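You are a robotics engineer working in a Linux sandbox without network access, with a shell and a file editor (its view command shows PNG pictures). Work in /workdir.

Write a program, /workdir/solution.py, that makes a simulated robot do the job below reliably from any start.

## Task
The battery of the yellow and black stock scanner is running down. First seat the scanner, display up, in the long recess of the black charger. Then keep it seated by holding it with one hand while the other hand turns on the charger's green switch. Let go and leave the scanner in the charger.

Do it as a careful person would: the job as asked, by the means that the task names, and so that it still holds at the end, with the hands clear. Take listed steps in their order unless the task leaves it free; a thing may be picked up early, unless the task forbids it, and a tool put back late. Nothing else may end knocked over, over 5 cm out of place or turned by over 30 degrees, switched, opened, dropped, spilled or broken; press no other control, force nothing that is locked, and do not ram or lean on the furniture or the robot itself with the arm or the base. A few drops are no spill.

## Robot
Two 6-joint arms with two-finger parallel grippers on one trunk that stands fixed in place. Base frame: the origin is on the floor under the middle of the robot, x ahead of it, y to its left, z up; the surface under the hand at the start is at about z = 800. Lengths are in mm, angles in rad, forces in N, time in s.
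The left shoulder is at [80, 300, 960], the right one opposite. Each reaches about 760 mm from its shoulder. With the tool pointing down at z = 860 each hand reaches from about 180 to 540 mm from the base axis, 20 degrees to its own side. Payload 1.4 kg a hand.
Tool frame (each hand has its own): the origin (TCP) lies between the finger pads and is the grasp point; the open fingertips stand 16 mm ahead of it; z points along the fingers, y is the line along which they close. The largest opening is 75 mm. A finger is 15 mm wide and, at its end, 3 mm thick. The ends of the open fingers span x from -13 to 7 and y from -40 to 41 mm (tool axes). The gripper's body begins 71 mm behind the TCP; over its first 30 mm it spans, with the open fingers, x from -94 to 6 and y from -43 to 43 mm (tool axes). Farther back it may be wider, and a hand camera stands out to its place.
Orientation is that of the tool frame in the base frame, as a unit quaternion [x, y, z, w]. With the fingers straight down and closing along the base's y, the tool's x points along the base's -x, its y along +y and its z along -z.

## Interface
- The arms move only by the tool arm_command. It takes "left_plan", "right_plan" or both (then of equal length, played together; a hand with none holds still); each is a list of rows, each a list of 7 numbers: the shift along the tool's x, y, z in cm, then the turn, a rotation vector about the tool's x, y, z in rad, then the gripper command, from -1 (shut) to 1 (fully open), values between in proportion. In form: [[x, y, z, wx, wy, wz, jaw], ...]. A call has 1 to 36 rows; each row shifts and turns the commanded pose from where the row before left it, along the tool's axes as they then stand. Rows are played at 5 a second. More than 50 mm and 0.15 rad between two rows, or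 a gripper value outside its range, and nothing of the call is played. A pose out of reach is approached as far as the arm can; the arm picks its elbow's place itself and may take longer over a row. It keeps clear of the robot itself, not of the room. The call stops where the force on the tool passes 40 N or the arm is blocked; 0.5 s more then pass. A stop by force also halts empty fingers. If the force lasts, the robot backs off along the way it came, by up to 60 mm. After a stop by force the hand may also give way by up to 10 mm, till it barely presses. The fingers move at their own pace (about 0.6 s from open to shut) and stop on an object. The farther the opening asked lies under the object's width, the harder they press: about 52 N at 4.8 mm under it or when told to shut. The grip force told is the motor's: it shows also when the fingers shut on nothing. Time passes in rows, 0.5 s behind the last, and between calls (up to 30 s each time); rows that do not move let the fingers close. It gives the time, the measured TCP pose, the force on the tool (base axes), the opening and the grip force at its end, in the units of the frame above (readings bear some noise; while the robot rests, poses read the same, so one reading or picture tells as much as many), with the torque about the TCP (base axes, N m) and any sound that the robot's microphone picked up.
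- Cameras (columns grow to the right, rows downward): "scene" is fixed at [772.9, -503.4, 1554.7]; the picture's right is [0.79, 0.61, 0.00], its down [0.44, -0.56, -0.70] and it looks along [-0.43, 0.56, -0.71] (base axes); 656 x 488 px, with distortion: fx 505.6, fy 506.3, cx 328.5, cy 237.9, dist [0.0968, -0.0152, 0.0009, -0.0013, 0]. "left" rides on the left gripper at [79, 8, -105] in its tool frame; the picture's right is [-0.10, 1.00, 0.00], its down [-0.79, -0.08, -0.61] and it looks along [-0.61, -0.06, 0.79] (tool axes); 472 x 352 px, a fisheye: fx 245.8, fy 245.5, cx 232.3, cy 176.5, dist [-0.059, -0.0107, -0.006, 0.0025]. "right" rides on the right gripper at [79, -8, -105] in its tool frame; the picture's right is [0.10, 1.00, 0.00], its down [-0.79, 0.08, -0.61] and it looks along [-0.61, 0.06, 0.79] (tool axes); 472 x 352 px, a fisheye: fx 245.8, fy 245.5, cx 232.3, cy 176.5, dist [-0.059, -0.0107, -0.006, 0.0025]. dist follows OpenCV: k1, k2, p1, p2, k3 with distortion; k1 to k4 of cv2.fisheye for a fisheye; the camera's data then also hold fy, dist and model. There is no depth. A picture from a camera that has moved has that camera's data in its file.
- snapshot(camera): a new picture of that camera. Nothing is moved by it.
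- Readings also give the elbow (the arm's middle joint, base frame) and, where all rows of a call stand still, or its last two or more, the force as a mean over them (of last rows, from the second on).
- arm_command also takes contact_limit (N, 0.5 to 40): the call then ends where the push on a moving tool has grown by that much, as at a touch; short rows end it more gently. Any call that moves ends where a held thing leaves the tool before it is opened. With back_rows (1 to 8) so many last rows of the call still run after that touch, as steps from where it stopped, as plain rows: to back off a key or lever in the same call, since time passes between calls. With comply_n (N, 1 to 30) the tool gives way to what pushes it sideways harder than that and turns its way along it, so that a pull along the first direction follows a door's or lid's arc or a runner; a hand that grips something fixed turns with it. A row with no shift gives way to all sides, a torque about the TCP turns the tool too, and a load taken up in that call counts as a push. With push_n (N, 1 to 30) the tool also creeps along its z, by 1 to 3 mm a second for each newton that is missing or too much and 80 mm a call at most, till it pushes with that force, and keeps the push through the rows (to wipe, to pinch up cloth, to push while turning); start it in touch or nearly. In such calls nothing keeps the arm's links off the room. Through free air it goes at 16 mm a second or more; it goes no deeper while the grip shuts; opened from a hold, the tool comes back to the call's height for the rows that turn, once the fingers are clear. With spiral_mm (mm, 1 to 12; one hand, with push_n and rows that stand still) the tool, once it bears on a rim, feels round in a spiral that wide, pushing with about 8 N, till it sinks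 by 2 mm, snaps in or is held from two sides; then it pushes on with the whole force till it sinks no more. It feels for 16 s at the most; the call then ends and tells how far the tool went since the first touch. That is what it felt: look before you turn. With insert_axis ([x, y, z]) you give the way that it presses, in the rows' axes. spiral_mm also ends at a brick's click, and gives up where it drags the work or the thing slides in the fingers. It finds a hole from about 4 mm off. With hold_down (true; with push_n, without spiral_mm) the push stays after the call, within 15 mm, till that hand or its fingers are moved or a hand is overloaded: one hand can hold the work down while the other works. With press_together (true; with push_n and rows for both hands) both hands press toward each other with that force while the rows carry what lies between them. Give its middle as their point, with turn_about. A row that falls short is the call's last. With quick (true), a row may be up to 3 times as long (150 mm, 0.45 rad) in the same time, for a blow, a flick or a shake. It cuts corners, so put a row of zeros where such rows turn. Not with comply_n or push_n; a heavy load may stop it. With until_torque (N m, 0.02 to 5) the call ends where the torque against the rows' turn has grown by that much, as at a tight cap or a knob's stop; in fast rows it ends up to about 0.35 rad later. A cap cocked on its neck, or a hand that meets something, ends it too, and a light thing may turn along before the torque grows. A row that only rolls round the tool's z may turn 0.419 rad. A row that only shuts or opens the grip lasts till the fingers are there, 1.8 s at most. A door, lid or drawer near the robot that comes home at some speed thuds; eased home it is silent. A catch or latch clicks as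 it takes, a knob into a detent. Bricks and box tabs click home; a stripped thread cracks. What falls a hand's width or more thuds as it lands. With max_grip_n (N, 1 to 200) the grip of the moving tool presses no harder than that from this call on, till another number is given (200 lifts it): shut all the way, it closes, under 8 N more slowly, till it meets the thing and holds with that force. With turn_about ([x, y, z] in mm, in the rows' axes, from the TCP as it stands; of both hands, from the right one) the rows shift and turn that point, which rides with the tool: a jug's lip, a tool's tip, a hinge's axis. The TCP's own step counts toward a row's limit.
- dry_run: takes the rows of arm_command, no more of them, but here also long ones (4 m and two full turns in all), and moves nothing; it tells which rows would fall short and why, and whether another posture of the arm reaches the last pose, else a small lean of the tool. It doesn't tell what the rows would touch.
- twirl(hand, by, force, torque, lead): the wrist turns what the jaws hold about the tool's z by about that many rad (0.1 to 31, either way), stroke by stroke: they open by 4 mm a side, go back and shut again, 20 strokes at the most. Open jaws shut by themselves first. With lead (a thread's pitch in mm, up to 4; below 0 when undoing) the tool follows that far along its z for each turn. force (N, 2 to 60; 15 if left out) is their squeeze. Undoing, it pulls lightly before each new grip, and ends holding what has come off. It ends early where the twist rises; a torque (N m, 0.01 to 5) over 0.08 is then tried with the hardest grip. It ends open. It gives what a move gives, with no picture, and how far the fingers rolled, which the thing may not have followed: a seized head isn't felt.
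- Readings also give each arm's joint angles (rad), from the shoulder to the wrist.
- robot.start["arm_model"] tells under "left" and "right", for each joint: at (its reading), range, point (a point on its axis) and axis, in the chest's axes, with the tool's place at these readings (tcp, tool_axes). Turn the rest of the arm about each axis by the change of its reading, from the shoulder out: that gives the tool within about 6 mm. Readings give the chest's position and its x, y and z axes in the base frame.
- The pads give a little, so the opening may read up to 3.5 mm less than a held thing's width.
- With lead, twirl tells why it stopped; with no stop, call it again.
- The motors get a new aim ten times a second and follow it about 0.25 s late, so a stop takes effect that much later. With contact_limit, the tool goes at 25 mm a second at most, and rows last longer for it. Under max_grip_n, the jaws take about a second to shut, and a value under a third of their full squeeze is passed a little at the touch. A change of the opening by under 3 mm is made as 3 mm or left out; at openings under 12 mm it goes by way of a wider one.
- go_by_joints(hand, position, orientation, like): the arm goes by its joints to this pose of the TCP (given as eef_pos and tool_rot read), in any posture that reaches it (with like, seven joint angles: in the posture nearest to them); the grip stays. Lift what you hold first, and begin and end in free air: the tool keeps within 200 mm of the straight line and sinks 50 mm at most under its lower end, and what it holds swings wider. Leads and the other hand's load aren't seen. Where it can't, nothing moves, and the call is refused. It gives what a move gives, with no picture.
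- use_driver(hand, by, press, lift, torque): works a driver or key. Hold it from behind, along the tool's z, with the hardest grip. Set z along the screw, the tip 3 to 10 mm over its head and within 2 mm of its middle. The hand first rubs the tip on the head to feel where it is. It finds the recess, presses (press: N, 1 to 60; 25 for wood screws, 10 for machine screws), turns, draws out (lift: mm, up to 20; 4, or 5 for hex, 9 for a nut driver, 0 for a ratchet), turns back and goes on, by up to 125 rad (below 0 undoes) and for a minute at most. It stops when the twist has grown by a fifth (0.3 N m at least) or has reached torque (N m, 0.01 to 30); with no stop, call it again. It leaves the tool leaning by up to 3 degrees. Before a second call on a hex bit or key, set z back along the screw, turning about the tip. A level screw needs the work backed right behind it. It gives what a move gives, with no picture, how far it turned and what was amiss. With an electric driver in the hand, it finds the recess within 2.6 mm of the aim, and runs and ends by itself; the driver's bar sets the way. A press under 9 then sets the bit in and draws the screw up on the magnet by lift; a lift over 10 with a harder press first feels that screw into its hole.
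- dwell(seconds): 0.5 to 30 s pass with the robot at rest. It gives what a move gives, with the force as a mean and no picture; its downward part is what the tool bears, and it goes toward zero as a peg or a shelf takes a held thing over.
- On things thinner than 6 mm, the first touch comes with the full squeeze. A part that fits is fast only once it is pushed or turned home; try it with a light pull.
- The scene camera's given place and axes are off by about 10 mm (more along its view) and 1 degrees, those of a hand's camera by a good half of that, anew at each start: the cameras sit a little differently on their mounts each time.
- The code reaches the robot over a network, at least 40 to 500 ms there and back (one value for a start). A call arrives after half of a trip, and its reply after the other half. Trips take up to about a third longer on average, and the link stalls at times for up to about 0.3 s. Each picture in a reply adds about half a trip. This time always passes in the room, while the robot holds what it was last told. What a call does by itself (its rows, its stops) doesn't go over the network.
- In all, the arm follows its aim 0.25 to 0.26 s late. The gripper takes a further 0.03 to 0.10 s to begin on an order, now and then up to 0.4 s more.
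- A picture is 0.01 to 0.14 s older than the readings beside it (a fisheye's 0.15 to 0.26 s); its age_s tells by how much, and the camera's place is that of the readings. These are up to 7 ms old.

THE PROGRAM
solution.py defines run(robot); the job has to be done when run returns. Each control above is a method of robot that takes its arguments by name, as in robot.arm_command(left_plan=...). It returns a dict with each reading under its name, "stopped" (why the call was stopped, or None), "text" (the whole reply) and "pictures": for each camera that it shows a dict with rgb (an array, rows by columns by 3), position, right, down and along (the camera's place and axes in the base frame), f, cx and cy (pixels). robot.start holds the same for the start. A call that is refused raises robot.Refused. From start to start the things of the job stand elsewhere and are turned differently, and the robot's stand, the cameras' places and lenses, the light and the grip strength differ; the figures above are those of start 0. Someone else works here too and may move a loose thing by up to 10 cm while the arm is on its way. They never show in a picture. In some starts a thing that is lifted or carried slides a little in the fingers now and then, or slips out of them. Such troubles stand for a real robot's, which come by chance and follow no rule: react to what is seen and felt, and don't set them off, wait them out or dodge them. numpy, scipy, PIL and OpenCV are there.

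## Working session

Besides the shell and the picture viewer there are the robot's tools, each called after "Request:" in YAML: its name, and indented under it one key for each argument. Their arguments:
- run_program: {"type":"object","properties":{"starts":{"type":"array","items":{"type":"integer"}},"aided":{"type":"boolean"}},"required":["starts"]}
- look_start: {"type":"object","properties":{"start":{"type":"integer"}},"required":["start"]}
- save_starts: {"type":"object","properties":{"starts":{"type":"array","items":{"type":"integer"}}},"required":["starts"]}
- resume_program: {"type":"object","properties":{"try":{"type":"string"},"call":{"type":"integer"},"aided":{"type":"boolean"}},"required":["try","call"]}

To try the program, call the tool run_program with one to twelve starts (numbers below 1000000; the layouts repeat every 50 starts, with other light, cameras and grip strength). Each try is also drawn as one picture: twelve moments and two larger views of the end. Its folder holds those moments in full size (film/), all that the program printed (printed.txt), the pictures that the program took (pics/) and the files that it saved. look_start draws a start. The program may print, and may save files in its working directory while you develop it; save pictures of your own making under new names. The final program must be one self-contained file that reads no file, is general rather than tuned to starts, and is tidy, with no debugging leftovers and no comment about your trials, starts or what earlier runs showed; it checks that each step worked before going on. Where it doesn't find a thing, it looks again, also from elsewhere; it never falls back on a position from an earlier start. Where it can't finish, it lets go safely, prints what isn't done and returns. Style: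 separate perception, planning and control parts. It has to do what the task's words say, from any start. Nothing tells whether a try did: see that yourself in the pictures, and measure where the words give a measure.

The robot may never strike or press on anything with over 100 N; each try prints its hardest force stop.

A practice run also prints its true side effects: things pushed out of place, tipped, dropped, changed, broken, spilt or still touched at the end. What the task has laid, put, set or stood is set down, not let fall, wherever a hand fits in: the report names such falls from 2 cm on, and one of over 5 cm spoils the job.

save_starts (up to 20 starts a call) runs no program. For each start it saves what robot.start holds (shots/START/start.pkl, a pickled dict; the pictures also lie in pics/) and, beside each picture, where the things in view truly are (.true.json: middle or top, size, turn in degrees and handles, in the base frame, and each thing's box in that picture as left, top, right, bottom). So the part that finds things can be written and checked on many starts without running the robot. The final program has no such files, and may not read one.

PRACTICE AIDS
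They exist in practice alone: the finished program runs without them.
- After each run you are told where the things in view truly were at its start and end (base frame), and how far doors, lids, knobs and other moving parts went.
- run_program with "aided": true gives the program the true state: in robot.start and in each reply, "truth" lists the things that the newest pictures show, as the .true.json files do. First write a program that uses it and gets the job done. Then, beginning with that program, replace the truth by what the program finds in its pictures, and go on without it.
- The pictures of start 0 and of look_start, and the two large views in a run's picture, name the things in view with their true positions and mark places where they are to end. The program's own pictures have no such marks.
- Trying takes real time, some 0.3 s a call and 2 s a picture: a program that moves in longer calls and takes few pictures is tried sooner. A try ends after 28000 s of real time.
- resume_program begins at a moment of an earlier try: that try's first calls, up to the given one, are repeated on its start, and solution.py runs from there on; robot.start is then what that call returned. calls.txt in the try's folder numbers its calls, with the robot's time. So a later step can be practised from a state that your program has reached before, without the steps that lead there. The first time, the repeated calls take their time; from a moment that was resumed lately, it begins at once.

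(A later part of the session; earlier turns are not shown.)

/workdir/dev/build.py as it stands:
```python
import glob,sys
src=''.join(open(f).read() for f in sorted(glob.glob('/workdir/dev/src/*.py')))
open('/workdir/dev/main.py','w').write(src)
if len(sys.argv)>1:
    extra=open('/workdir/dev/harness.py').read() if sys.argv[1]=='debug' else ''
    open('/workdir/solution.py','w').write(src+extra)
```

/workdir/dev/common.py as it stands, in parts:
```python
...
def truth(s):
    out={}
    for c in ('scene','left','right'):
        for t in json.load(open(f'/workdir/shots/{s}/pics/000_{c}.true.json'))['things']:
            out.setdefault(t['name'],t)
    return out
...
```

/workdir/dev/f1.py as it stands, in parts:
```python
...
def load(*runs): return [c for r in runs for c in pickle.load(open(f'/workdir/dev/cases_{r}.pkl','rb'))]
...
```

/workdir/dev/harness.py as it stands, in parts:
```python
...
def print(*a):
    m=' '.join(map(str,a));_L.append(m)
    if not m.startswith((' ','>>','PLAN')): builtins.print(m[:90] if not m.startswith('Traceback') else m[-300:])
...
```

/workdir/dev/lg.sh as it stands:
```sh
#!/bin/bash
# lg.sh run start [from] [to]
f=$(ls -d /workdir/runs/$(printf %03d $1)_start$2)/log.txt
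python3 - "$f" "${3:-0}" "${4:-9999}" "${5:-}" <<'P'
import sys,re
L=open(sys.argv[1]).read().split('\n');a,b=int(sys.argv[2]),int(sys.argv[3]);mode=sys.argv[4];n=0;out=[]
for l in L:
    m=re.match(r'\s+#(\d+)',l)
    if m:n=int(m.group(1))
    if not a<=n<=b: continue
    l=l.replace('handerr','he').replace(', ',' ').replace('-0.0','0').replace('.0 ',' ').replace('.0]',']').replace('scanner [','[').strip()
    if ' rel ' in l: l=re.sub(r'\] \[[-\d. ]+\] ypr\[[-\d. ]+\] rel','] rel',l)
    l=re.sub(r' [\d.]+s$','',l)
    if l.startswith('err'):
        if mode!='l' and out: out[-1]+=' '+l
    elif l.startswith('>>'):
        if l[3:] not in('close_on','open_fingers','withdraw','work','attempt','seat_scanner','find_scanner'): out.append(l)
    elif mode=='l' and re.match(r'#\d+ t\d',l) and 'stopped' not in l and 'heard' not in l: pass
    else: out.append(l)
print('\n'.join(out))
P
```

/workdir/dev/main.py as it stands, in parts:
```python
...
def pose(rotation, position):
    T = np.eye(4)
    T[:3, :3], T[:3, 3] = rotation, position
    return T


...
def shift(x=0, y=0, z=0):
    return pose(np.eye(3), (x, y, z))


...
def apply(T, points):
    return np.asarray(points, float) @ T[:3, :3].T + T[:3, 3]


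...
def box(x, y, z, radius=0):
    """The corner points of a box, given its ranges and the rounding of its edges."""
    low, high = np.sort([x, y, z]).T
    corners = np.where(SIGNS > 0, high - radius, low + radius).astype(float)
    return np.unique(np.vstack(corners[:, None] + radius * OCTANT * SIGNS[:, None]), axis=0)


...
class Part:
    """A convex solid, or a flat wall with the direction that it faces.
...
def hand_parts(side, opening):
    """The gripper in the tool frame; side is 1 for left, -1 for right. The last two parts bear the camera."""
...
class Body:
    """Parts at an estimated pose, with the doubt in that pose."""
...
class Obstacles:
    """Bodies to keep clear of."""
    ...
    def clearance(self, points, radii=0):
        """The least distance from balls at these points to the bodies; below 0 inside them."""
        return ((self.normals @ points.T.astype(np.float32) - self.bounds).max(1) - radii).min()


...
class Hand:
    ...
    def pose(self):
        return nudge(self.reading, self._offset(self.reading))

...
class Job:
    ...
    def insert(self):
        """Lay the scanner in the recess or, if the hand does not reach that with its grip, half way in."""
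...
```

```bash
cd /workdir/dev; cat > ck.py <<'E'
import pickle,glob,sys,re
from main import *
import main
from common import truth
for d in sorted(glob.glob('/workdir/runs/01[68]_*')):
    log=pickle.load(open(d+'/log.pkl','rb'));s=int(d.split('start')[1])%50
    tr=truth(s);th=tr.get('infrared thermometer')
    R=[r for a,k,r in log if 'left_eef_pos' in r]
    fl=max(norm(r['left_ft_force']) for r in R);fr=max(norm(r['right_ft_force']) for r in R)
    ck=[r for r in R if 'click' in str(r.get('heard'))]
    o=f"{d[14:]} Fl {fl:.0f} Fr {fr:.0f} clicks {[(r['left_opening'],r['left_grasp_force']) for r in ck]} heard {set(str(r.get('heard')) for r in R)-{'None','click'} or ''}"
    if th:
        c=th.get('centre') or th.get('middle');ob=Obstacles([Body([Part(box((-83,83),(-30,30),(0,40)))],shift(c[0],c[1],800))])
        sk=np.vstack([p.skin for p in hand_parts(-1,0)])
        cl=min(ob.clearance(apply(pose(Rotation.from_quat(r['right_tool_rot']).as_matrix(),r['right_eef_pos']),sk)) for r in R)
        o+=f' thermo y {c[1]:.0f} clr {cl:.0f}'
    print(o)
E
python3 ck.py; python3 - <<'E'
import sys;sys.path.insert(0,'/workdir/dev')
from common import *
o=[]
for s in range(50):
    t=truth(s)
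    if 'infrared thermometer' in t and 'scanner cradle' in t:
        c=t['infrared thermometer'].get('centre');k=t['scanner cradle']['top'];o.append((round(c[1]-k[1]),round(c[0]-k[0]),s))
print(sorted(o)[-8:],len(o))
E
```

```text
016_start126 Fl 14 Fr 16 clicks [(35.7, 54.3)] heard  thermo y -346 clr 45
016_start201 Fl 10 Fr 14 clicks [(35.6, 53.2)] heard  thermo y -320 clr 28
016_start204 Fl 15 Fr 18 clicks [(35.6, 51.6)] heard  thermo y -205 clr 28
016_start205 Fl 18 Fr 14 clicks [(35.6, 55.6)] heard  thermo y -320 clr 30
016_start206 Fl 10 Fr 13 clicks [(35.5, 56.0)] heard  thermo y -420 clr 113
016_start208 Fl 9 Fr 13 clicks [(35.6, 59.7)] heard  thermo y -426 clr 108
016_start219 Fl 10 Fr 15 clicks [(35.7, 55.6)] heard  thermo y -320 clr 46
016_start220 Fl 10 Fr 13 clicks [(35.6, 54.9)] heard  thermo y -255 clr 49
016_start221 Fl 9 Fr 14 clicks [(35.5, 52.6)] heard  thermo y -320 clr 108
016_start222 Fl 9 Fr 11 clicks [(35.6, 60.3)] heard  thermo y -245 clr 34
016_start225 Fl 9 Fr 11 clicks [(35.5, 50.6)] heard  thermo y -370 clr 46
016_start227 Fl 9 Fr 12 clicks [(35.6, 51.7)] heard  thermo y -320 clr 65
018_start229 Fl 9 Fr 11 clicks [(35.6, 57.8)] heard  thermo y -214 clr 14
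018_start231 Fl 8 Fr 11 clicks [(35.6, 56.4)] heard  thermo y -370 clr 48
018_start232 Fl 10 Fr 12 clicks [(35.6, 59.3)] heard  thermo y -252 clr 43
018_start233 Fl 9 Fr 14 clicks [(35.6, 54.9)] heard  thermo y -420 clr 130
018_start236 Fl 10 Fr 15 clicks [(35.6, 49.7)] heard  thermo y -210 clr 46
018_start239 Fl 8 Fr 16 clicks [(35.8, 60.5)] heard  thermo y -320 clr 28
018_start240 Fl 10 Fr 11 clicks [(35.7, 52.0)] heard  thermo y -312 clr 43
018_start241 Fl 12 Fr 12 clicks [(35.6, 58.9)] heard  thermo y -384 clr 105
018_start242 Fl 10 Fr 17 clicks [(35.7, 55.1)] heard  thermo y -175 clr 21
018_start243 Fl 15 Fr 15 clicks [(35.5, 53.7)] heard  thermo y -227 clr 67
[(-214, -81, 46), (-205, -81, 4), (-188, -81, 38), (-185, -81, 48), (-182, -81, 24), (-181, -81, 0), (-175, -81, 42), (-173, -81, 18)] 50
```

```bash
cd /workdir/dev; cat > ck2.py <<'E'
import pickle,glob,sys,re
from main import *
from common import truth
for d in ['/workdir/runs/018_start229','/workdir/runs/018_start242','/workdir/runs/016_start204','/workdir/runs/015_start124','/workdir/runs/015_start138','/workdir/runs/014_start68']:
    log=pickle.load(open(d+'/log.pkl','rb'));s=int(d.split('start')[1])%50
    c=truth(s)['infrared thermometer']['centre'];ob=Obstacles([Body([Part(box((-83,83),(-30,30),(0,40)))],shift(c[0],c[1],800))])
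    res=[]
    for n,(a,k,r) in enumerate(log):
        if 'right_eef_pos' in r and (n==0 or 'right_plan' in k):
            T=pose(Rotation.from_quat(r['right_tool_rot']).as_matrix(),r['right_eef_pos'])
            cl=[ob.clearance(apply(T,p.skin)) for p in hand_parts(-1,0)]
            res.append((round(float(min(cl))),n,int(np.argmin(cl)),T[:3,3].round().tolist()))
    print(d[14:],c,sorted(res)[:3])
E
python3 ck2.py; ./lg.sh 18 229 50 70 | grep " right " | cut -c1-150
```

```text
018_start229 [557.0, -214.0, 818.0] [(14, 62, 8, [555.0, -58.0, 848.0]), (14, 63, 8, [556.0, -58.0, 849.0]), (15, 60, 8, [547.0, -59.0, 848.0])]
018_start242 [557.0, -175.0, 818.0] [(21, 76, 8, [543.0, -59.0, 860.0]), (21, 80, 8, [551.0, -58.0, 863.0]), (22, 79, 8, [550.0, -59.0, 863.0])]
016_start204 [557.0, -205.0, 818.0] [(28, 65, 8, [540.0, -55.0, 865.0]), (28, 67, 8, [540.0, -55.0, 864.0]), (28, 68, 8, [540.0, -56.0, 864.0])]
015_start124 [557.0, -182.0, 818.0] [(10, 76, 8, [559.0, -55.0, 844.0]), (10, 77, 8, [560.0, -54.0, 844.0]), (11, 75, 8, [558.0, -54.0, 845.0])]
015_start138 [557.0, -238.0, 818.0] [(13, 92, 8, [546.0, -109.0, 848.0]), (14, 93, 8, [546.0, -107.0, 848.0]), (16, 89, 8, [549.0, -108.0, 851.0])]
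014_start68 [557.0, -273.0, 818.0] [(26, 127, 8, [565.0, -160.0, 857.0]), (27, 126, 8, [569.0, -157.0, 859.0]), (30, 121, 8, [540.0, -158.0, 863.0])]
#50 look right charger [109/0.67 0/0.00] [644 8.3 800] ypr[0 0 0] he[6.5 4.8 2.9 -1.6 -0.9 -1.2]
#51 t77 right 7r  pos[538.1 -62.3 851.6] F[-3.8 -1.8 1.6] op0 g40.6 q3 1.709 err [-1.5 0.4 -2.2 -0.1 0.3 0]
#52 t78 right 3r  pos[541.5 -62.3 855] F[-1.9 -0.3 -0.4] op0 g40.3 q3 1.698 err [1.9 0.4 1.1 0 -0.2 -0.1]
#53 t79 right 3r  pos[540.2 -62.6 854] F[3.3 0.8 -1.4] op0 g40.2 q3 1.703 err [0.6 0.1 0.1 0.1 -0.1 -0.1]
#54 look right charger [127/0.75 0/0.00] [644 8.3 800] ypr[0 0 0] he[6.9 5 2.8 -1.7 -1 -1]
#55 t81 right 4r  pos[547 -58.5 847.4] F[-4.8 -1.6 0.9] op0 g39.9 q3 1.658 err [-1.4 -0.4 -1.2 -0.2 0.1 0]
#56 t82 right 3r  pos[550.4 -58.1 850.6] F[-3.9 -1 1.9] op0 g39.8 q3 1.646 err [2.1 0 1.9 0 -0.3 0]
#57 t83 right 3r  pos[549.9 -57.2 850.5] F[-0.2 -1.4 1.1] op0 g40.9 q3 1.648 err [1.5 0.9 1.8 0 -0.2 0]
#58 t84 right 3r  pos[548.5 -58.2 848.4] F[1.9 0.1 0.2] op0 g40.2 q3 1.656 err [0.2 -0.1 -0.3 -0.1 0 0.1]
#59 look right charger [94/0.72 0/0.00] [644 8.3 800] ypr[0 0 0] he[7.2 5.9 3 -1.8 -1.1 -1.1]
#60 t86 right 3r  pos[546.8 -58.9 847.7] F[-3.5 -0.2 -0.2] op0 g40.7 q3 1.656 err [-1.6 0.1 -0.3 0 0.4 0]
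#61 t87 right 3r  pos[548.8 -58.6 847.9] F[-4.9 -0.9 2] op0 g40.1 q3 1.649 err [0.4 0.4 -0.2 -0.3 -0.1 0]
#62 t89 right 7r  pos[554.9 -58.3 847.6] F[-8.7 -2.6 2.1] op0 g40.5 q3 1.585 err [-5.9 0.6 -0.7 0.3 1.2 0.7]
#63 t91 right 7r  pos[556.4 -58.4 848.6] F[-10 -3.4 3.9] op0 g40.3 q3 1.55 err [-10.2 0.5 0.3 0.7 2.4 1]
#64 t93 right 7r  pos[578.4 -59.1 850.2] F[-4.7 -1.1 3.1] op0 g40.4 q3 1.513  {'heard': 'click'} err [10.6 -0.2 1.1 -0.4 -2 -0.7]
#65 t95 right 4r  pos[575 -61.1 850] F[5.1 1.5 -2.5] op0 g40 q3 1.529 err [-1.3 0.3 -2.6 0.1 0.4 0.2]
#66 t97 right 11r  pos[552.1 -86.3 879.2] F[4.3 2 -1.4] op0 g40.6 q3 1.669 err [1 1.3 1.4 0.2 -0.4 0.1]
#67 t104 right 31r  pos[553.1 -158.1 962.3] F[0.8 0.4 1.2] op0 g40.6 q3 0.784 err [-0.6 1.3 -3.4 0 0.6 0.1]
#68 look right [107/0.76 6/1.00 50/0.82] rel [0.7 0.8 24.2] ypr[-0.7 -0.6 0.2] he[5.8 6.7 1.9 -1.8 -1.2 -0.7]
```

```bash
cd /workdir/dev; python3 build.py clean; cp /workdir/solution.py /workdir/dev/final_1.py; cd /workdir; python3 -c "import solution; print(solution.run)"; rm -rf __pycache__; grep -n "open(\|pickle\|print(\|truth\|imwrite" solution.py; grep -n "#" solution.py | grep -v "=====" | cut -c1-150
```

```text
<function run at 0x7fa346bf0f40>
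1335:        print(f'Not done: {" and ".join(undone) or "the last check"}, because {trouble}.')
1337:        print('Done: the scanner is seated and the charger is on.')
30:# Geometry
100:# Shapes
153:# A shape has parts, and spots by which it is first picked out: (colour, weight, points).
156:# The scanner's origin is under its middle; x runs from the handle to the yellow head.
170:# The charger's origin is on the bench under the middle of the recess; x runs away from the lever.
200:# The tall thickness gauge is only in the way. Its origin is under its rod; x runs to its column.
219:# The bench, and the room left to other things on either side of the work.
224:# The robot's chest, pole and shoulders, with the distance that the arms keep from them.
249:# Perception
261:Match = namedtuple('Match', 'count share spread')  # outline points that met an edge; the doubt left
597:# Planning
605:    SPARE = np.array([0.1, 0.1, 0.42, 0.1, 0.1, 0.1])  # a nearly straight elbow is hard to steer
738:# A grip is the tool's pose in the scanner's frame. The places are on the bench; none for the charger.
794:            fouls_head = width == HANDLE_WIDTH and heading == 0 and tilt < 0  # with the fingers' broad roots
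852:        if is_over_charger(things):  # up there the hand may lie flatter, and so it reaches farther
854:            for higher, grip in itertools.product((0, 3, 6), flat_grips):  # a higher grip clears the rim
870:# Control
873:# A force that the hand exerts (N, base axes) at a point (tool frame).
894:        self.error = np.zeros(6)  # in axes that swing with the shoulder
1040:        self.held = self.taken = None  # the gripped scanner's pose in the left tool's frame: now, and at first
1058:    # Looking
1127:    # The left hand
1237:            self.open_fingers()  # so that it settles flat
1245:    # The right hand
1284:    # The whole job
```

Request:
run_program:
  starts: [244,245,246,247,248,313,315,317,318,326,330,349]

```text
start 244: the program ran to its end; ended at 155 s after 80 calls; force stops 0; side effects: none; picture: runs/019_start244/film.png
truly, at the start (base frame, mm): stock scanner middle [402.0, 85.0, 818.0], turned 169.0 degrees; scanner cradle top [688.0, 50.0, 825.0], turned -90.0 degrees; scanner charger power switch middle [627.0, -5.0, 839.0], turned to -0.0 degrees (shut 0.0, open 56.0); thickness gauge power switch middle [547.0, 390.0, 844.0], turned to -0.0 degrees (shut 0.0, open 56.0); thickness gauge zero button middle [501.0, 406.0, 988.0], slid to -0.0 (shut 0.0, open 4.0); thickness gauge lifting knob middle [495.0, 470.0, 908.0], slid to -0.0 (shut 0.0, open 18.0); stock scanner scan button middle [405.0, 100.0, 836.0], slid to -0.0 (shut 0.0, open 4.0); infrared thermometer middle [607.0, -387.0, 818.0], turned 90.0 degrees; infrared thermometer measure button middle [622.0, -387.0, 836.0], slid to -0.0 (shut 0.0, open 4.0); marker filter middle [330.0, 636.0, 850.0], turned 90.0 degrees; mixing bench third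 drawer middle [425.0, -17.0, 691.0], slid to 0.0 (shut 0.0, open 330.0); marker filter middle [330.0, 679.0, 850.0], turned 90.0 degrees; marker filter middle [330.0, 722.0, 850.0], turned 90.0 degrees
truly, at the end (base frame, mm): stock scanner middle [691.0, 51.0, 843.0], turned -89.0 degrees; scanner cradle top [688.0, 50.0, 825.0], turned -90.0 degrees; scanner charger power switch middle [643.0, -5.0, 839.0], turned to 56.0 degrees (shut 0.0, open 56.0); stock scanner scan button middle [677.0, 50.0, 861.0], slid to -0.0 (shut 0.0, open 4.0); infrared thermometer middle [607.0, -387.0, 818.0], turned 90.0 degrees; thickness gauge zero button middle [501.0, 406.0, 988.0], slid to -0.0 (shut 0.0, open 4.0); thickness gauge power switch middle [547.0, 390.0, 844.0], turned to -0.0 degrees (shut 0.0, open 56.0); thickness gauge lifting knob middle [495.0, 470.0, 908.0], slid to -0.0 (shut 0.0, open 18.0)
truly, parts that move: scanner charger power switch turns from 0 (shut) to 56 (open) degrees: -0 at the start, -0 to 56 on the way, 56 at the end; thickness gauge power switch turns from 0 (shut) to 56 (open) degrees: -0 at the start, -0 to -0 on the way, -0 at the end; thickness gauge zero button slides from 0 (shut) to 4 (open) mm: -0 at the start, -0 to -0 on the way, -0 at the end; thickness gauge lifting knob slides from 0 (shut) to 18 (open) mm: -0 at the start, -0 to -0 on the way, -0 at the end; stock scanner scan button slides from 0 (shut) to 4 (open) mm: -0 at the start, -0 to -0 on the way, -0 at the end; infrared thermometer measure button slides from 0 (shut) to 4 (open) mm: -0 at the start, -0 to -0 on the way, -0 at the end; mixing bench third drawer slides from 0 (shut) to 330 (open) mm: 0 at the start, 0 to 0 on the way, 0 at the end
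Done: the scanner is seated and the charger is on.

start 245: the program ran to its end; ended at 177 s after 98 calls; force stops 0; side effects: none; picture: runs/019_start245/film.png
truly, at the start (base frame, mm): stock scanner middle [450.0, 27.0, 818.0], turned 141.0 degrees; scanner cradle top [638.0, 0.0, 825.0], turned -90.0 degrees; scanner charger power switch middle [577.0, -55.0, 839.0], turned to -0.0 degrees (shut 0.0, open 56.0); thickness gauge lifting knob middle [445.0, 420.0, 908.0], slid to -0.0 (shut 0.0, open 18.0); thickness gauge zero button middle [451.0, 356.0, 988.0], slid to -0.0 (shut 0.0, open 4.0); thickness gauge power switch middle [497.0, 340.0, 844.0], turned to -0.0 degrees (shut 0.0, open 56.0); infrared thermometer middle [557.0, -479.0, 818.0], turned 90.0 degrees; infrared thermometer measure button middle [572.0, -479.0, 836.0], slid to -0.0 (shut 0.0, open 4.0); mixing bench third drawer middle [375.0, -67.0, 691.0], slid to 0.0 (shut 0.0, open 330.0); stock scanner scan button middle [459.0, 38.0, 836.0], slid to -0.0 (shut 0.0, open 4.0)
truly, at the end (base frame, mm): stock scanner middle [638.0, 0.0, 843.0], turned -90.0 degrees; scanner cradle top [638.0, 0.0, 825.0], turned -90.0 degrees; scanner charger power switch middle [593.0, -55.0, 839.0], turned to 56.0 degrees (shut 0.0, open 56.0); stock scanner scan button middle [624.0, 0.0, 861.0], slid to -0.0 (shut 0.0, open 4.0); thickness gauge zero button middle [451.0, 356.0, 988.0], slid to -0.0 (shut 0.0, open 4.0); thickness gauge lifting knob middle [445.0, 420.0, 908.0], slid to -0.0 (shut 0.0, open 18.0); mixing bench third drawer middle [375.0, -67.0, 691.0], slid to 0.0 (shut 0.0, open 330.0); infrared thermometer measure button middle [572.0, -479.0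, 836.0], slid to -0.0 (shut 0.0, open 4.0); infrared thermometer middle [557.0, -479.0, 818.0], turned 90.0 degrees
truly, parts that move: scanner charger power switch turns from 0 (shut) to 56 (open) degrees: -0 at the start, -0 to 56 on the way, 56 at the end; thickness gauge lifting knob slides from 0 (shut) to 18 (open) mm: -0 at the start, -0 to -0 on the way, -0 at the end; thickness gauge zero button slides from 0 (shut) to 4 (open) mm: -0 at the start, -0 to -0 on the way, -0 at the end; thickness gauge power switch turns from 0 (shut) to 56 (open) degrees: -0 at the start, -0 to -0 on the way, -0 at the end; infrared thermometer measure button slides from 0 (shut) to 4 (open) mm: -0 at the start, -0 to -0 on the way, -0 at the end; mixing bench third drawer slides from 0 (shut) to 330 (open) mm: 0 at the start, 0 to 0 on the way, 0 at the end; stock scanner scan button slides from 0 (shut) to 4 (open) mm: -0 at the start, -0 to -0 on the way, -0 at the end
Done: the scanner is seated and the charger is on.

start 246: the program ran to its end; ended at 207 s after 125 calls; force stops 0; side effects: none; picture: runs/019_start246/film.png
truly, at the start (base frame, mm): stock scanner middle [403.0, 138.0, 818.0], turned -5.0 degrees; scanner cradle top [638.0, 0.0, 825.0], turned -90.0 degrees; scanner charger power switch middle [577.0, -55.0, 839.0], turned to -0.0 degrees (shut 0.0, open 56.0); infrared thermometer middle [557.0, -214.0, 818.0], turned 90.0 degrees; thickness gauge lifting knob middle [445.0, 420.0, 908.0], slid to -0.0 (shut 0.0, open 18.0); thickness gauge zero button middle [451.0, 356.0, 988.0], slid to -0.0 (shut 0.0, open 4.0); thickness gauge power switch middle [497.0, 340.0, 844.0], turned to -0.0 degrees (shut 0.0, open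 56.0); infrared thermometer measure button middle [572.0, -214.0, 836.0], slid to -0.0 (shut 0.0, open 4.0); stock scanner scan button middle [402.0, 123.0, 836.0], slid to -0.0 (shut 0.0, open 4.0); marker filter middle [280.0, 586.0, 850.0], turned 90.0 degrees; mixing bench third drawer middle [375.0, -67.0, 691.0], slid to 0.0 (shut 0.0, open 330.0); marker filter middle [280.0, 672.0, 850.0], turned 90.0 degrees; marker filter middle [280.0, 715.0, 850.0], turned 90.0 degrees
truly, at the end (base frame, mm): stock scanner middle [639.0, 0.0, 843.0], turned -90.0 degrees; scanner cradle top [638.0, 0.0, 825.0], turned -90.0 degrees; scanner charger power switch middle [593.0, -55.0, 839.0], turned to 56.0 degrees (shut 0.0, open 56.0); infrared thermometer measure button middle [572.0, -214.0, 836.0], slid to -0.0 (shut 0.0, open 4.0); infrared thermometer middle [557.0, -214.0, 818.0], turned 90.0 degrees; stock scanner scan button middle [624.0, 0.0, 861.0], slid to -0.0 (shut 0.0, open 4.0); thickness gauge zero button middle [451.0, 356.0, 988.0], slid to -0.0 (shut 0.0, open 4.0); thickness gauge power switch middle [497.0, 340.0, 844.0], turned to -0.0 degrees (shut 0.0, open 56.0); thickness gauge lifting knob middle [445.0, 420.0, 908.0], slid to -0.0 (shut 0.0, open 18.0)
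truly, parts that move: scanner charger power switch turns from 0 (shut) to 56 (open) degrees: -0 at the start, -0 to 56 on the way, 56 at the end; thickness gauge lifting knob slides from 0 (shut) to 18 (open) mm: -0 at the start, -0 to -0 on the way, -0 at the end; thickness gauge zero button slides from 0 (shut) to 4 (open) mm: -0 at the start, -0 to -0 on the way, -0 at the end; thickness gauge power switch turns from 0 (shut) to 56 (open) degrees: -0 at the start, -0 to -0 on the way, -0 at the end; infrared thermometer measure button slides from 0 (shut) to 4 (open) mm: -0 at the start, -0 to -0 on the way, -0 at the end; stock scanner scan button slides from 0 (shut) to 4 (open) mm: -0 at the start, -0 to -0 on the way, -0 at the end; mixing bench third drawer slides from 0 (shut) to 330 (open) mm: 0 at the start, 0 to 0 on the way, 0 at the end
Done: the scanner is seated and the charger is on.

start 247: the program ran to its end; ended at 145 s after 75 calls; force stops 0; side effects: none; picture: runs/019_start247/film.png
truly, at the start (base frame, mm): stock scanner middle [289.0, 214.0, 818.0], turned -45.0 degrees; scanner cradle top [638.0, 0.0, 825.0], turned -90.0 degrees; scanner charger power switch middle [577.0, -55.0, 839.0], turned to -0.0 degrees (shut 0.0, open 56.0); infrared thermometer middle [438.0, -370.0, 818.0], turned 90.0 degrees; infrared thermometer measure button middle [453.0, -370.0, 836.0], slid to -0.0 (shut 0.0, open 4.0); stock scanner scan button middle [278.0, 204.0, 836.0], slid to -0.0 (shut 0.0, open 4.0); thickness gauge lifting knob middle [445.0, 420.0, 908.0], slid to -0.0 (shut 0.0, open 18.0); thickness gauge zero button middle [451.0, 356.0, 988.0], slid to -0.0 (shut 0.0, open 4.0); thickness gauge power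 switch middle [497.0, 340.0, 844.0], turned to -0.0 degrees (shut 0.0, open 56.0); marker filter middle [280.0, 586.0, 850.0], turned 90.0 degrees; mixing bench third drawer middle [375.0, -67.0, 691.0], slid to 0.0 (shut 0.0, open 330.0); marker filter middle [280.0, 629.0, 850.0], turned 90.0 degrees; marker filter middle [280.0, 672.0, 850.0], turned 90.0 degrees; marker filter middle [280.0, 715.0, 850.0], turned 90.0 degrees
truly, at the end (base frame, mm): stock scanner middle [639.0, 1.0, 843.0], turned -90.0 degrees; scanner cradle top [638.0, 0.0, 825.0], turned -90.0 degrees; scanner charger power switch middle [593.0, -55.0, 839.0], turned to 56.0 degrees (shut 0.0, open 56.0); stock scanner scan button middle [624.0, 1.0, 861.0], slid to -0.0 (shut 0.0, open 4.0); thickness gauge zero button middle [451.0, 356.0, 988.0], slid to -0.0 (shut 0.0, open 4.0); infrared thermometer measure button middle [453.0, -370.0, 836.0], slid to -0.0 (shut 0.0, open 4.0); infrared thermometer middle [438.0, -370.0, 818.0], turned 90.0 degrees; thickness gauge power switch middle [497.0, 340.0, 844.0], turned to -0.0 degrees (shut 0.0, open 56.0); thickness gauge lifting knob middle [445.0, 420.0, 908.0], slid to -0.0 (shut 0.0, open 18.0)
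truly, parts that move: scanner charger power switch turns from 0 (shut) to 56 (open) degrees: -0 at the start, -0 to 56 on the way, 56 at the end; infrared thermometer measure button slides from 0 (shut) to 4 (open) mm: -0 at the start, -0 to -0 on the way, -0 at the end; stock scanner scan button slides from 0 (shut) to 4 (open) mm: -0 at the start, -0 to -0 on the way, -0 at the end; thickness gauge lifting knob slides from 0 (shut) to 18 (open) mm: -0 at the start, -0 to -0 on the way, -0 at the end; thickness gauge zero button slides from 0 (shut) to 4 (open) mm: -0 at the start, -0 to -0 on the way, -0 at the end; thickness gauge power switch turns from 0 (shut) to 56 (open) degrees: -0 at the start, -0 to -0 on the way, -0 at the end; mixing bench third drawer slides from 0 (shut) to 330 (open) mm: 0 at the start, 0 to 0 on the way, 0 at the end
Done: the scanner is seated and the charger is on.

start 248: the program ran to its end; ended at 156 s after 73 calls; force stops 0; side effects: none; picture: runs/019_start248/film.png
truly, at the start (base frame, mm): stock scanner middle [410.0, 171.0, 818.0], turned -48.0 degrees; scanner cradle top [638.0, 0.0, 825.0], turned -90.0 degrees; scanner charger power switch middle [577.0, -55.0, 839.0], turned to -0.0 degrees (shut 0.0, open 56.0); stock scanner scan button middle [400.0, 161.0, 836.0], slid to -0.0 (shut 0.0, open 4.0); thickness gauge zero button middle [451.0, 356.0, 988.0], slid to -0.0 (shut 0.0, open 4.0); thickness gauge lifting knob middle [445.0, 420.0, 908.0], slid to -0.0 (shut 0.0, open 18.0); infrared thermometer middle [557.0, -185.0, 818.0], turned 90.0 degrees; thickness gauge power switch middle [497.0, 340.0, 844.0], turned to -0.0 degrees (shut 0.0, open 56.0); infrared thermometer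 measure button middle [572.0, -185.0, 836.0], slid to -0.0 (shut 0.0, open 4.0); marker filter middle [280.0, 586.0, 850.0], turned 90.0 degrees; mixing bench third drawer middle [375.0, -67.0, 691.0], slid to 0.0 (shut 0.0, open 330.0); marker filter middle [280.0, 629.0, 850.0], turned 90.0 degrees; marker filter middle [280.0, 672.0, 850.0], turned 90.0 degrees
truly, at the end (base frame, mm): stock scanner middle [639.0, 1.0, 843.0], turned -89.0 degrees; scanner cradle top [638.0, 0.0, 825.0], turned -90.0 degrees; scanner charger power switch middle [593.0, -55.0, 839.0], turned to 56.0 degrees (shut 0.0, open 56.0); infrared thermometer measure button middle [572.0, -185.0, 836.0], slid to -0.0 (shut 0.0, open 4.0); infrared thermometer middle [557.0, -185.0, 818.0], turned 90.0 degrees; stock scanner scan button middle [624.0, 1.0, 861.0], slid to -0.0 (shut 0.0, open 4.0); thickness gauge zero button middle [451.0, 356.0, 988.0], slid to -0.0 (shut 0.0, open 4.0); thickness gauge power switch middle [497.0, 340.0, 844.0], turned to -0.0 degrees (shut 0.0, open 56.0); thickness gauge lifting knob middle [445.0, 420.0, 908.0], slid to -0.0 (shut 0.0, open 18.0)
truly, parts that move: scanner charger power switch turns from 0 (shut) to 56 (open) degrees: -0 at the start, -0 to 56 on the way, 56 at the end; stock scanner scan button slides from 0 (shut) to 4 (open) mm: -0 at the start, -0 to -0 on the way, -0 at the end; thickness gauge zero button slides from 0 (shut) to 4 (open) mm: -0 at the start, -0 to -0 on the way, -0 at the end; thickness gauge lifting knob slides from 0 (shut) to 18 (open) mm: -0 at the start, -0 to -0 on the way, -0 at the end; thickness gauge power switch turns from 0 (shut) to 56 (open) degrees: -0 at the start, -0 to -0 on the way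, -0 at the end; infrared thermometer measure button slides from 0 (shut) to 4 (open) mm: -0 at the start, -0 to -0 on the way, -0 at the end; mixing bench third drawer slides from 0 (shut) to 330 (open) mm: 0 at the start, 0 to 0 on the way, 0 at the end
Done: the scanner is seated and the charger is on.

start 313: the program ran to its end; ended at 297 s after 161 calls; force stops 0; side effects: none; picture: runs/019_start313/film.png
truly, at the start (base frame, mm): stock scanner middle [322.0, 123.0, 818.0], turned 17.0 degrees; scanner cradle top [638.0, -100.0, 825.0], turned -90.0 degrees; scanner charger power switch middle [577.0, -155.0, 839.0], turned to -0.0 degrees (shut 0.0, open 56.0); thickness gauge lifting knob middle [445.0, 320.0, 908.0], slid to -0.0 (shut 0.0, open 18.0); marker filter middle [280.0, 486.0, 850.0], turned 90.0 degrees; stock scanner scan button middle [326.0, 109.0, 836.0], slid to -0.0 (shut 0.0, open 4.0); thickness gauge power switch middle [497.0, 240.0, 844.0], turned to -0.0 degrees (shut 0.0, open 56.0); infrared thermometer middle [523.0, -470.0, 818.0], turned 90.0 degrees; infrared thermometer measure button middle [538.0, -470.0, 836.0], slid to -0.0 (shut 0.0, open 4.0); marker filter middle [280.0, 529.0, 850.0], turned 90.0 degrees; mixing bench third drawer middle [375.0, -167.0, 691.0], slid to 0.0 (shut 0.0, open 330.0); marker filter middle [280.0, 572.0, 850.0], turned 90.0 degrees; ink bottle middle [645.0, 560.0, 854.0], turned -99.0 degrees
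truly, at the end (base frame, mm): stock scanner middle [641.0, -100.0, 843.0], turned -89.0 degrees; scanner cradle top [638.0, -100.0, 825.0], turned -90.0 degrees; scanner charger power switch middle [593.0, -155.0, 839.0], turned to 56.0 degrees (shut 0.0, open 56.0); stock scanner scan button middle [626.0, -101.0, 861.0], slid to -0.0 (shut 0.0, open 4.0); thickness gauge lifting knob middle [445.0, 320.0, 908.0], slid to -0.0 (shut 0.0, open 18.0); infrared thermometer measure button middle [538.0, -470.0, 836.0], slid to -0.0 (shut 0.0, open 4.0); infrared thermometer middle [523.0, -470.0, 818.0], turned 90.0 degrees; marker filter middle [280.0, 486.0, 850.0], turned 90.0 degrees
truly, parts that move: scanner charger power switch turns from 0 (shut) to 56 (open) degrees: -0 at the start, -0 to 56 on the way, 56 at the end; thickness gauge lifting knob slides from 0 (shut) to 18 (open) mm: -0 at the start, -0 to -0 on the way, -0 at the end; stock scanner scan button slides from 0 (shut) to 4 (open) mm: -0 at the start, -0 to -0 on the way, -0 at the end; thickness gauge power switch turns from 0 (shut) to 56 (open) degrees: -0 at the start, -0 to -0 on the way, -0 at the end; infrared thermometer measure button slides from 0 (shut) to 4 (open) mm: -0 at the start, -0 to -0 on the way, -0 at the end; mixing bench third drawer slides from 0 (shut) to 330 (open) mm: 0 at the start, 0 to 0 on the way, 0 at the end; thickness gauge zero button slides from 0 (shut) to 4 (open) mm: -0 at the start, -0 to -0 on the way, -0 at the end
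Done: the scanner is seated and the charger is on.

start 315: the program ran to its end; ended at 216 s after 108 calls; force stops 0; side effects: none; picture: runs/019_start315/film.png
truly, at the start (base frame, mm): stock scanner middle [335.0, 112.0, 818.0], turned -49.0 degrees; scanner cradle top [638.0, -100.0, 825.0], turned -90.0 degrees; scanner charger power switch middle [577.0, -155.0, 839.0], turned to -0.0 degrees (shut 0.0, open 56.0); thickness gauge lifting knob middle [445.0, 320.0, 908.0], slid to -0.0 (shut 0.0, open 18.0); thickness gauge zero button middle [451.0, 256.0, 988.0], slid to -0.0 (shut 0.0, open 4.0); marker filter middle [280.0, 486.0, 850.0], turned 90.0 degrees; stock scanner scan button middle [324.0, 103.0, 836.0], slid to -0.0 (shut 0.0, open 4.0); thickness gauge power switch middle [497.0, 240.0, 844.0], turned to -0.0 degrees (shut 0.0, open 56.0); infrared thermometer middle [510.0, -470.0, 818.0], turned 90.0 degrees; infrared thermometer measure button middle [525.0, -470.0, 836.0], slid to -0.0 (shut 0.0, open 4.0); marker filter middle [280.0, 529.0, 850.0], turned 90.0 degrees; mixing bench third drawer middle [375.0, -167.0, 691.0], slid to 0.0 (shut 0.0, open 330.0); marker filter middle [280.0, 572.0, 850.0], turned 90.0 degrees; ink bottle middle [645.0, 560.0, 854.0], turned -99.0 degrees
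truly, at the end (base frame, mm): stock scanner middle [639.0, -99.0, 843.0], turned -90.0 degrees; scanner cradle top [638.0, -100.0, 825.0], turned -90.0 degrees; scanner charger power switch middle [593.0, -155.0, 839.0], turned to 56.0 degrees (shut 0.0, open 56.0); thickness gauge zero button middle [451.0, 256.0, 988.0], slid to -0.0 (shut 0.0, open 4.0); stock scanner scan button middle [624.0, -99.0, 861.0], slid to -0.0 (shut 0.0, open 4.0); thickness gauge lifting knob middle [445.0, 320.0, 908.0], slid to -0.0 (shut 0.0, open 18.0); thickness gauge power switch middle [497.0, 240.0, 844.0], turned to -0.0 degrees (shut 0.0, open 56.0); marker filter middle [280.0, 486.0, 850.0], turned 90.0 degrees; marker filter middle [280.0, 529.0, 850.0], turned 90.0 degrees
truly, parts that move: scanner charger power switch turns from 0 (shut) to 56 (open) degrees: -0 at the start, -0 to 56 on the way, 56 at the end; thickness gauge lifting knob slides from 0 (shut) to 18 (open) mm: -0 at the start, -0 to -0 on the way, -0 at the end; thickness gauge zero button slides from 0 (shut) to 4 (open) mm: -0 at the start, -0 to -0 on the way, -0 at the end; stock scanner scan button slides from 0 (shut) to 4 (open) mm: -0 at the start, -0 to -0 on the way, -0 at the end; thickness gauge power switch turns from 0 (shut) to 56 (open) degrees: -0 at the start, -0 to -0 on the way, -0 at the end; infrared thermometer measure button slides from 0 (shut) to 4 (open) mm: -0 at the start, -0 to -0 on the way, -0 at the end; mixing bench third drawer slides from 0 (shut) to 330 (open) mm: 0 at the start, 0 to 0 on the way, 0 at the end
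Done: the scanner is seated and the charger is on.

start 317: the program ran to its end; ended at 277 s after 139 calls; force stops 0; side effects: none; picture: runs/019_start317/film.png
truly, at the start (base frame, mm): stock scanner middle [359.0, 161.0, 818.0], turned 82.0 degrees; scanner cradle top [688.0, -50.0, 825.0], turned -90.0 degrees; scanner charger power switch middle [627.0, -105.0, 839.0], turned to -0.0 degrees (shut 0.0, open 56.0); stock scanner scan button middle [374.0, 159.0, 836.0], slid to -0.0 (shut 0.0, open 4.0); thickness gauge lifting knob middle [495.0, 370.0, 908.0], slid to -0.0 (shut 0.0, open 18.0); thickness gauge zero button middle [501.0, 306.0, 988.0], slid to -0.0 (shut 0.0, open 4.0); infrared thermometer middle [607.0, -378.0, 818.0], turned 90.0 degrees; marker filter middle [330.0, 536.0, 850.0], turned 90.0 degrees; infrared thermometer measure button middle [622.0, -378.0, 836.0], slid to -0.0 (shut 0.0, open 4.0); thickness gauge power switch middle [547.0, 290.0, 844.0], turned to -0.0 degrees (shut 0.0, open 56.0); mixing bench third drawer middle [425.0, -117.0, 691.0], slid to 0.0 (shut 0.0, open 330.0); marker filter middle [330.0, 579.0, 850.0], turned 90.0 degrees; marker filter middle [330.0, 622.0, 850.0], turned 90.0 degrees
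truly, at the end (base frame, mm): stock scanner middle [691.0, -48.0, 843.0], turned -89.0 degrees; scanner cradle top [688.0, -50.0, 825.0], turned -90.0 degrees; scanner charger power switch middle [643.0, -105.0, 839.0], turned to 56.0 degrees (shut 0.0, open 56.0); stock scanner scan button middle [676.0, -48.0, 861.0], slid to -0.0 (shut 0.0, open 4.0); infrared thermometer middle [607.0, -378.0, 818.0], turned 90.0 degrees; thickness gauge zero button middle [501.0, 306.0, 988.0], slid to -0.0 (shut 0.0, open 4.0); thickness gauge lifting knob middle [495.0, 370.0, 908.0], slid to -0.0 (shut 0.0, open 18.0); thickness gauge power switch middle [547.0, 290.0, 844.0], turned to -0.0 degrees (shut 0.0, open 56.0); mixing bench third drawer middle [425.0, -117.0, 691.0], slid to 0.0 (shut 0.0, open 330.0); marker filter middle [330.0, 536.0, 850.0], turned 90.0 degrees
truly, parts that move: scanner charger power switch turns from 0 (shut) to 56 (open) degrees: -0 at the start, -0 to 56 on the way, 56 at the end; stock scanner scan button slides from 0 (shut) to 4 (open) mm: -0 at the start, -0 to -0 on the way, -0 at the end; thickness gauge lifting knob slides from 0 (shut) to 18 (open) mm: -0 at the start, -0 to -0 on the way, -0 at the end; thickness gauge zero button slides from 0 (shut) to 4 (open) mm: -0 at the start, -0 to -0 on the way, -0 at the end; infrared thermometer measure button slides from 0 (shut) to 4 (open) mm: -0 at the start, -0 to -0 on the way, -0 at the end; thickness gauge power switch turns from 0 (shut) to 56 (open) degrees: -0 at the start, -0 to -0 on the way, -0 at the end; mixing bench third drawer slides from 0 (shut) to 330 (open) mm: 0 at the start, 0 to 0 on the way, 0 at the end
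Done: the scanner is seated and the charger is on.

start 318: the program ran to its end; ended at 204 s after 97 calls; force stops 0; side effects: none; picture: runs/019_start318/film.png
truly, at the start (base frame, mm): stock scanner middle [484.0, 143.0, 818.0], turned 116.0 degrees; scanner cradle top [638.0, -100.0, 825.0], turned -90.0 degrees; scanner charger power switch middle [577.0, -155.0, 839.0], turned to -0.0 degrees (shut 0.0, open 56.0); thickness gauge lifting knob middle [445.0, 320.0, 908.0], slid to -0.0 (shut 0.0, open 18.0); infrared thermometer middle [557.0, -273.0, 818.0], turned 90.0 degrees; infrared thermometer measure button middle [572.0, -273.0, 836.0], slid to -0.0 (shut 0.0, open 4.0); thickness gauge zero button middle [451.0, 256.0, 988.0], slid to -0.0 (shut 0.0, open 4.0); marker filter middle [280.0, 486.0, 850.0], turned 90.0 degrees; thickness gauge power switch middle [497.0, 240.0, 844.0], turned to -0.0 degrees (shut 0.0, open 56.0); marker filter middle [280.0, 529.0, 850.0], turned 90.0 degrees; mixing bench third drawer middle [375.0, -167.0, 691.0], slid to 0.0 (shut 0.0, open 330.0); stock scanner scan button middle [497.0, 150.0, 836.0], slid to -0.0 (shut 0.0, open 4.0); marker filter middle [280.0, 572.0, 850.0], turned 90.0 degrees; ink bottle middle [645.0, 560.0, 854.0], turned -99.0 degrees; mixing bench second drawer middle [375.0, 700.0, 691.0], slid to 0.0 (shut 0.0, open 330.0)
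truly, at the end (base frame, mm): stock scanner middle [639.0, -101.0, 843.0], turned -90.0 degrees; scanner cradle top [638.0, -100.0, 825.0], turned -90.0 degrees; scanner charger power switch middle [593.0, -155.0, 839.0], turned to 56.0 degrees (shut 0.0, open 56.0); infrared thermometer measure button middle [572.0, -273.0, 836.0], slid to -0.0 (shut 0.0, open 4.0); infrared thermometer middle [557.0, -273.0, 818.0], turned 90.0 degrees; thickness gauge zero button middle [451.0, 256.0, 988.0], slid to -0.0 (shut 0.0, open 4.0); stock scanner scan button middle [625.0, -101.0, 861.0], slid to -0.0 (shut 0.0, open 4.0); thickness gauge lifting knob middle [445.0, 320.0, 908.0], slid to -0.0 (shut 0.0, open 18.0); thickness gauge power switch middle [497.0, 240.0, 844.0], turned to -0.0 degrees (shut 0.0, open 56.0); marker filter middle [280.0, 486.0, 850.0], turned 90.0 degrees; marker filter middle [280.0, 529.0, 850.0], turned 90.0 degrees
truly, parts that move: scanner charger power switch turns from 0 (shut) to 56 (open) degrees: -0 at the start, -0 to 56 on the way, 56 at the end; thickness gauge lifting knob slides from 0 (shut) to 18 (open) mm: -0 at the start, -0 to -0 on the way, -0 at the end; infrared thermometer measure button slides from 0 (shut) to 4 (open) mm: -0 at the start, -0 to -0 on the way, -0 at the end; thickness gauge zero button slides from 0 (shut) to 4 (open) mm: -0 at the start, -0 to -0 on the way, -0 at the end; thickness gauge power switch turns from 0 (shut) to 56 (open) degrees: -0 at the start, -0 to -0 on the way, -0 at the end; mixing bench third drawer slides from 0 (shut) to 330 (open) mm: 0 at the start, 0 to 0 on the way, 0 at the end; stock scanner scan button slides from 0 (shut) to 4 (open) mm: -0 at the start, -0 to -0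 on the way, -0 at the end; mixing bench second drawer slides from 0 (shut) to 330 (open) mm: 0 at the start, 0 to 0 on the way, 0 at the end
Done: the scanner is seated and the charger is on.

start 326: the program ran to its end; ended at 189 s after 119 calls; force stops 0; side effects: none; picture: runs/019_start326/film.png
truly, at the start (base frame, mm): stock scanner middle [293.0, 163.0, 818.0], turned -26.0 degrees; scanner cradle top [638.0, -100.0, 825.0], turned -90.0 degrees; scanner charger power switch middle [577.0, -155.0, 839.0], turned to -0.0 degrees (shut 0.0, open 56.0); thickness gauge lifting knob middle [445.0, 320.0, 908.0], slid to -0.0 (shut 0.0, open 18.0); stock scanner scan button middle [286.0, 150.0, 836.0], slid to -0.0 (shut 0.0, open 4.0); infrared thermometer middle [557.0, -346.0, 818.0], turned 90.0 degrees; infrared thermometer measure button middle [572.0, -346.0, 836.0], slid to -0.0 (shut 0.0, open 4.0); marker filter middle [280.0, 486.0, 850.0], turned 90.0 degrees; thickness gauge power switch middle [497.0, 240.0, 844.0], turned to -0.0 degrees (shut 0.0, open 56.0); marker filter middle [280.0, 529.0, 850.0], turned 90.0 degrees; mixing bench third drawer middle [375.0, -167.0, 691.0], slid to 0.0 (shut 0.0, open 330.0); marker filter middle [280.0, 572.0, 850.0], turned 90.0 degrees; ink bottle middle [645.0, 560.0, 854.0], turned -99.0 degrees; mixing bench second drawer middle [375.0, 700.0, 691.0], slid to 0.0 (shut 0.0, open 330.0)
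truly, at the end (base frame, mm): stock scanner middle [635.0, -102.0, 843.0], turned -89.0 degrees; scanner cradle top [638.0, -100.0, 825.0], turned -90.0 degrees; scanner charger power switch middle [593.0, -155.0, 839.0], turned to 56.0 degrees (shut 0.0, open 56.0); infrared thermometer measure button middle [572.0, -346.0, 836.0], slid to -0.0 (shut 0.0, open 4.0); infrared thermometer middle [557.0, -346.0, 818.0], turned 90.0 degrees; thickness gauge zero button middle [451.0, 256.0, 988.0], slid to -0.0 (shut 0.0, open 4.0); stock scanner scan button middle [621.0, -102.0, 861.0], slid to -0.0 (shut 0.0, open 4.0); thickness gauge lifting knob middle [445.0, 320.0, 908.0], slid to -0.0 (shut 0.0, open 18.0); mixing bench third drawer middle [375.0, -167.0, 691.0], slid to 0.0 (shut 0.0, open 330.0)
truly, parts that move: scanner charger power switch turns from 0 (shut) to 56 (open) degrees: -0 at the start, -0 to 56 on the way, 56 at the end; thickness gauge lifting knob slides from 0 (shut) to 18 (open) mm: -0 at the start, -0 to -0 on the way, -0 at the end; stock scanner scan button slides from 0 (shut) to 4 (open) mm: -0 at the start, -0 to -0 on the way, -0 at the end; infrared thermometer measure button slides from 0 (shut) to 4 (open) mm: -0 at the start, -0 to -0 on the way, -0 at the end; thickness gauge power switch turns from 0 (shut) to 56 (open) degrees: -0 at the start, -0 to -0 on the way, -0 at the end; mixing bench third drawer slides from 0 (shut) to 330 (open) mm: 0 at the start, 0 to 0 on the way, 0 at the end; mixing bench second drawer slides from 0 (shut) to 330 (open) mm: 0 at the start, 0 to 0 on the way, 0 at the end; thickness gauge zero button slides from 0 (shut) to 4 (open) mm: -0 at the start, -0 to -0 on the way, -0 at the end
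Done: the scanner is seated and the charger is on.

start 330: the program ran to its end; ended at 173 s after 88 calls; force stops 0; side effects: none; picture: runs/019_start330/film.png
truly, at the start (base frame, mm): stock scanner middle [369.0, 62.0, 818.0], turned -98.0 degrees; scanner cradle top [688.0, -50.0, 825.0], turned -90.0 degrees; scanner charger power switch middle [627.0, -105.0, 839.0], turned to -0.0 degrees (shut 0.0, open 56.0); thickness gauge lifting knob middle [495.0, 370.0, 908.0], slid to -0.0 (shut 0.0, open 18.0); infrared thermometer middle [607.0, -285.0, 818.0], turned 90.0 degrees; thickness gauge zero button middle [501.0, 306.0, 988.0], slid to -0.0 (shut 0.0, open 4.0); infrared thermometer measure button middle [622.0, -285.0, 836.0], slid to -0.0 (shut 0.0, open 4.0); marker filter middle [330.0, 536.0, 850.0], turned 90.0 degrees; thickness gauge power switch middle [547.0, 290.0, 844.0], turned to -0.0 degrees (shut 0.0, open 56.0); stock scanner scan button middle [354.0, 64.0, 836.0], slid to -0.0 (shut 0.0, open 4.0); mixing bench third drawer middle [425.0, -117.0, 691.0], slid to 0.0 (shut 0.0, open 330.0); marker filter middle [330.0, 579.0, 850.0], turned 90.0 degrees; marker filter middle [330.0, 622.0, 850.0], turned 90.0 degrees
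truly, at the end (base frame, mm): stock scanner middle [687.0, -50.0, 843.0], turned -90.0 degrees; scanner cradle top [688.0, -50.0, 825.0], turned -90.0 degrees; scanner charger power switch middle [643.0, -105.0, 839.0], turned to 56.0 degrees (shut 0.0, open 56.0); infrared thermometer measure button middle [622.0, -285.0, 836.0], slid to -0.0 (shut 0.0, open 4.0); infrared thermometer middle [607.0, -285.0, 818.0], turned 90.0 degrees; stock scanner scan button middle [672.0, -50.0, 861.0], slid to -0.0 (shut 0.0, open 4.0); thickness gauge zero button middle [501.0, 306.0, 988.0], slid to -0.0 (shut 0.0, open 4.0); thickness gauge lifting knob middle [495.0, 370.0, 908.0], slid to -0.0 (shut 0.0, open 18.0); thickness gauge power switch middle [547.0, 290.0, 844.0], turned to -0.0 degrees (shut 0.0, open 56.0); mixing bench third drawer middle [425.0, -117.0, 691.0], slid to 0.0 (shut 0.0, open 330.0); marker filter middle [330.0, 536.0, 850.0], turned 90.0 degrees
truly, parts that move: scanner charger power switch turns from 0 (shut) to 56 (open) degrees: -0 at the start, -0 to 56 on the way, 56 at the end; thickness gauge lifting knob slides from 0 (shut) to 18 (open) mm: -0 at the start, -0 to -0 on the way, -0 at the end; thickness gauge zero button slides from 0 (shut) to 4 (open) mm: -0 at the start, -0 to -0 on the way, -0 at the end; infrared thermometer measure button slides from 0 (shut) to 4 (open) mm: -0 at the start, -0 to -0 on the way, -0 at the end; thickness gauge power switch turns from 0 (shut) to 56 (open) degrees: -0 at the start, -0 to -0 on the way, -0 at the end; stock scanner scan button slides from 0 (shut) to 4 (open) mm: -0 at the start, -0 to -0 on the way, -0 at the end; mixing bench third drawer slides from 0 (shut) to 330 (open)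 mm: 0 at the start, 0 to 0 on the way, 0 at the end
Done: the scanner is seated and the charger is on.

start 349: the program ran to its end; ended at 170 s after 101 calls; force stops 0; side effects: none; picture: runs/019_start349/film.png
truly, at the start (base frame, mm): stock scanner middle [265.0, 140.0, 818.0], turned 155.0 degrees; scanner cradle top [638.0, -100.0, 825.0], turned -90.0 degrees; scanner charger power switch middle [577.0, -155.0, 839.0], turned to -0.0 degrees (shut 0.0, open 56.0); thickness gauge lifting knob middle [445.0, 320.0, 908.0], slid to -0.0 (shut 0.0, open 18.0); stock scanner scan button middle [271.0, 153.0, 836.0], slid to -0.0 (shut 0.0, open 4.0); infrared thermometer measure button middle [441.0, -470.0, 836.0], slid to -0.0 (shut 0.0, open 4.0); infrared thermometer middle [426.0, -470.0, 818.0], turned 90.0 degrees; marker filter middle [280.0, 486.0, 850.0], turned 90.0 degrees; thickness gauge power switch middle [497.0, 240.0, 844.0], turned to -0.0 degrees (shut 0.0, open 56.0); marker filter middle [280.0, 529.0, 850.0], turned 90.0 degrees; mixing bench third drawer middle [375.0, -167.0, 691.0], slid to 0.0 (shut 0.0, open 330.0); marker filter middle [280.0, 572.0, 850.0], turned 90.0 degrees; ink bottle middle [645.0, 560.0, 854.0], turned -99.0 degrees; mixing bench second drawer middle [375.0, 700.0, 691.0], slid to 0.0 (shut 0.0, open 330.0)
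truly, at the end (base frame, mm): stock scanner middle [640.0, -99.0, 843.0], turned -89.0 degrees; scanner cradle top [638.0, -100.0, 825.0], turned -90.0 degrees; scanner charger power switch middle [593.0, -155.0, 839.0], turned to 56.0 degrees (shut 0.0, open 56.0); stock scanner scan button middle [625.0, -100.0, 861.0], slid to -0.0 (shut 0.0, open 4.0); thickness gauge lifting knob middle [445.0, 320.0, 908.0], slid to -0.0 (shut 0.0, open 18.0); thickness gauge power switch middle [497.0, 240.0, 844.0], turned to -0.0 degrees (shut 0.0, open 56.0); infrared thermometer middle [426.0, -470.0, 818.0], turned 90.0 degrees
truly, parts that move: scanner charger power switch turns from 0 (shut) to 56 (open) degrees: -0 at the start, -0 to 56 on the way, 56 at the end; thickness gauge lifting knob slides from 0 (shut) to 18 (open) mm: -0 at the start, -0 to -0 on the way, -0 at the end; stock scanner scan button slides from 0 (shut) to 4 (open) mm: -0 at the start, -0 to -0 on the way, -0 at the end; infrared thermometer measure button slides from 0 (shut) to 4 (open) mm: -0 at the start, -0 to -0 on the way, -0 at the end; thickness gauge power switch turns from 0 (shut) to 56 (open) degrees: -0 at the start, -0 to -0 on the way, -0 at the end; mixing bench third drawer slides from 0 (shut) to 330 (open) mm: 0 at the start, 0 to 0 on the way, 0 at the end; mixing bench second drawer slides from 0 (shut) to 330 (open) mm: 0 at the start, 0 to 0 on the way, 0 at the end; thickness gauge zero button slides from 0 (shut) to 4 (open) mm: -0 at the start, -0 to -0 on the way, -0 at the end
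Done: the scanner is seated and the charger is on.
```

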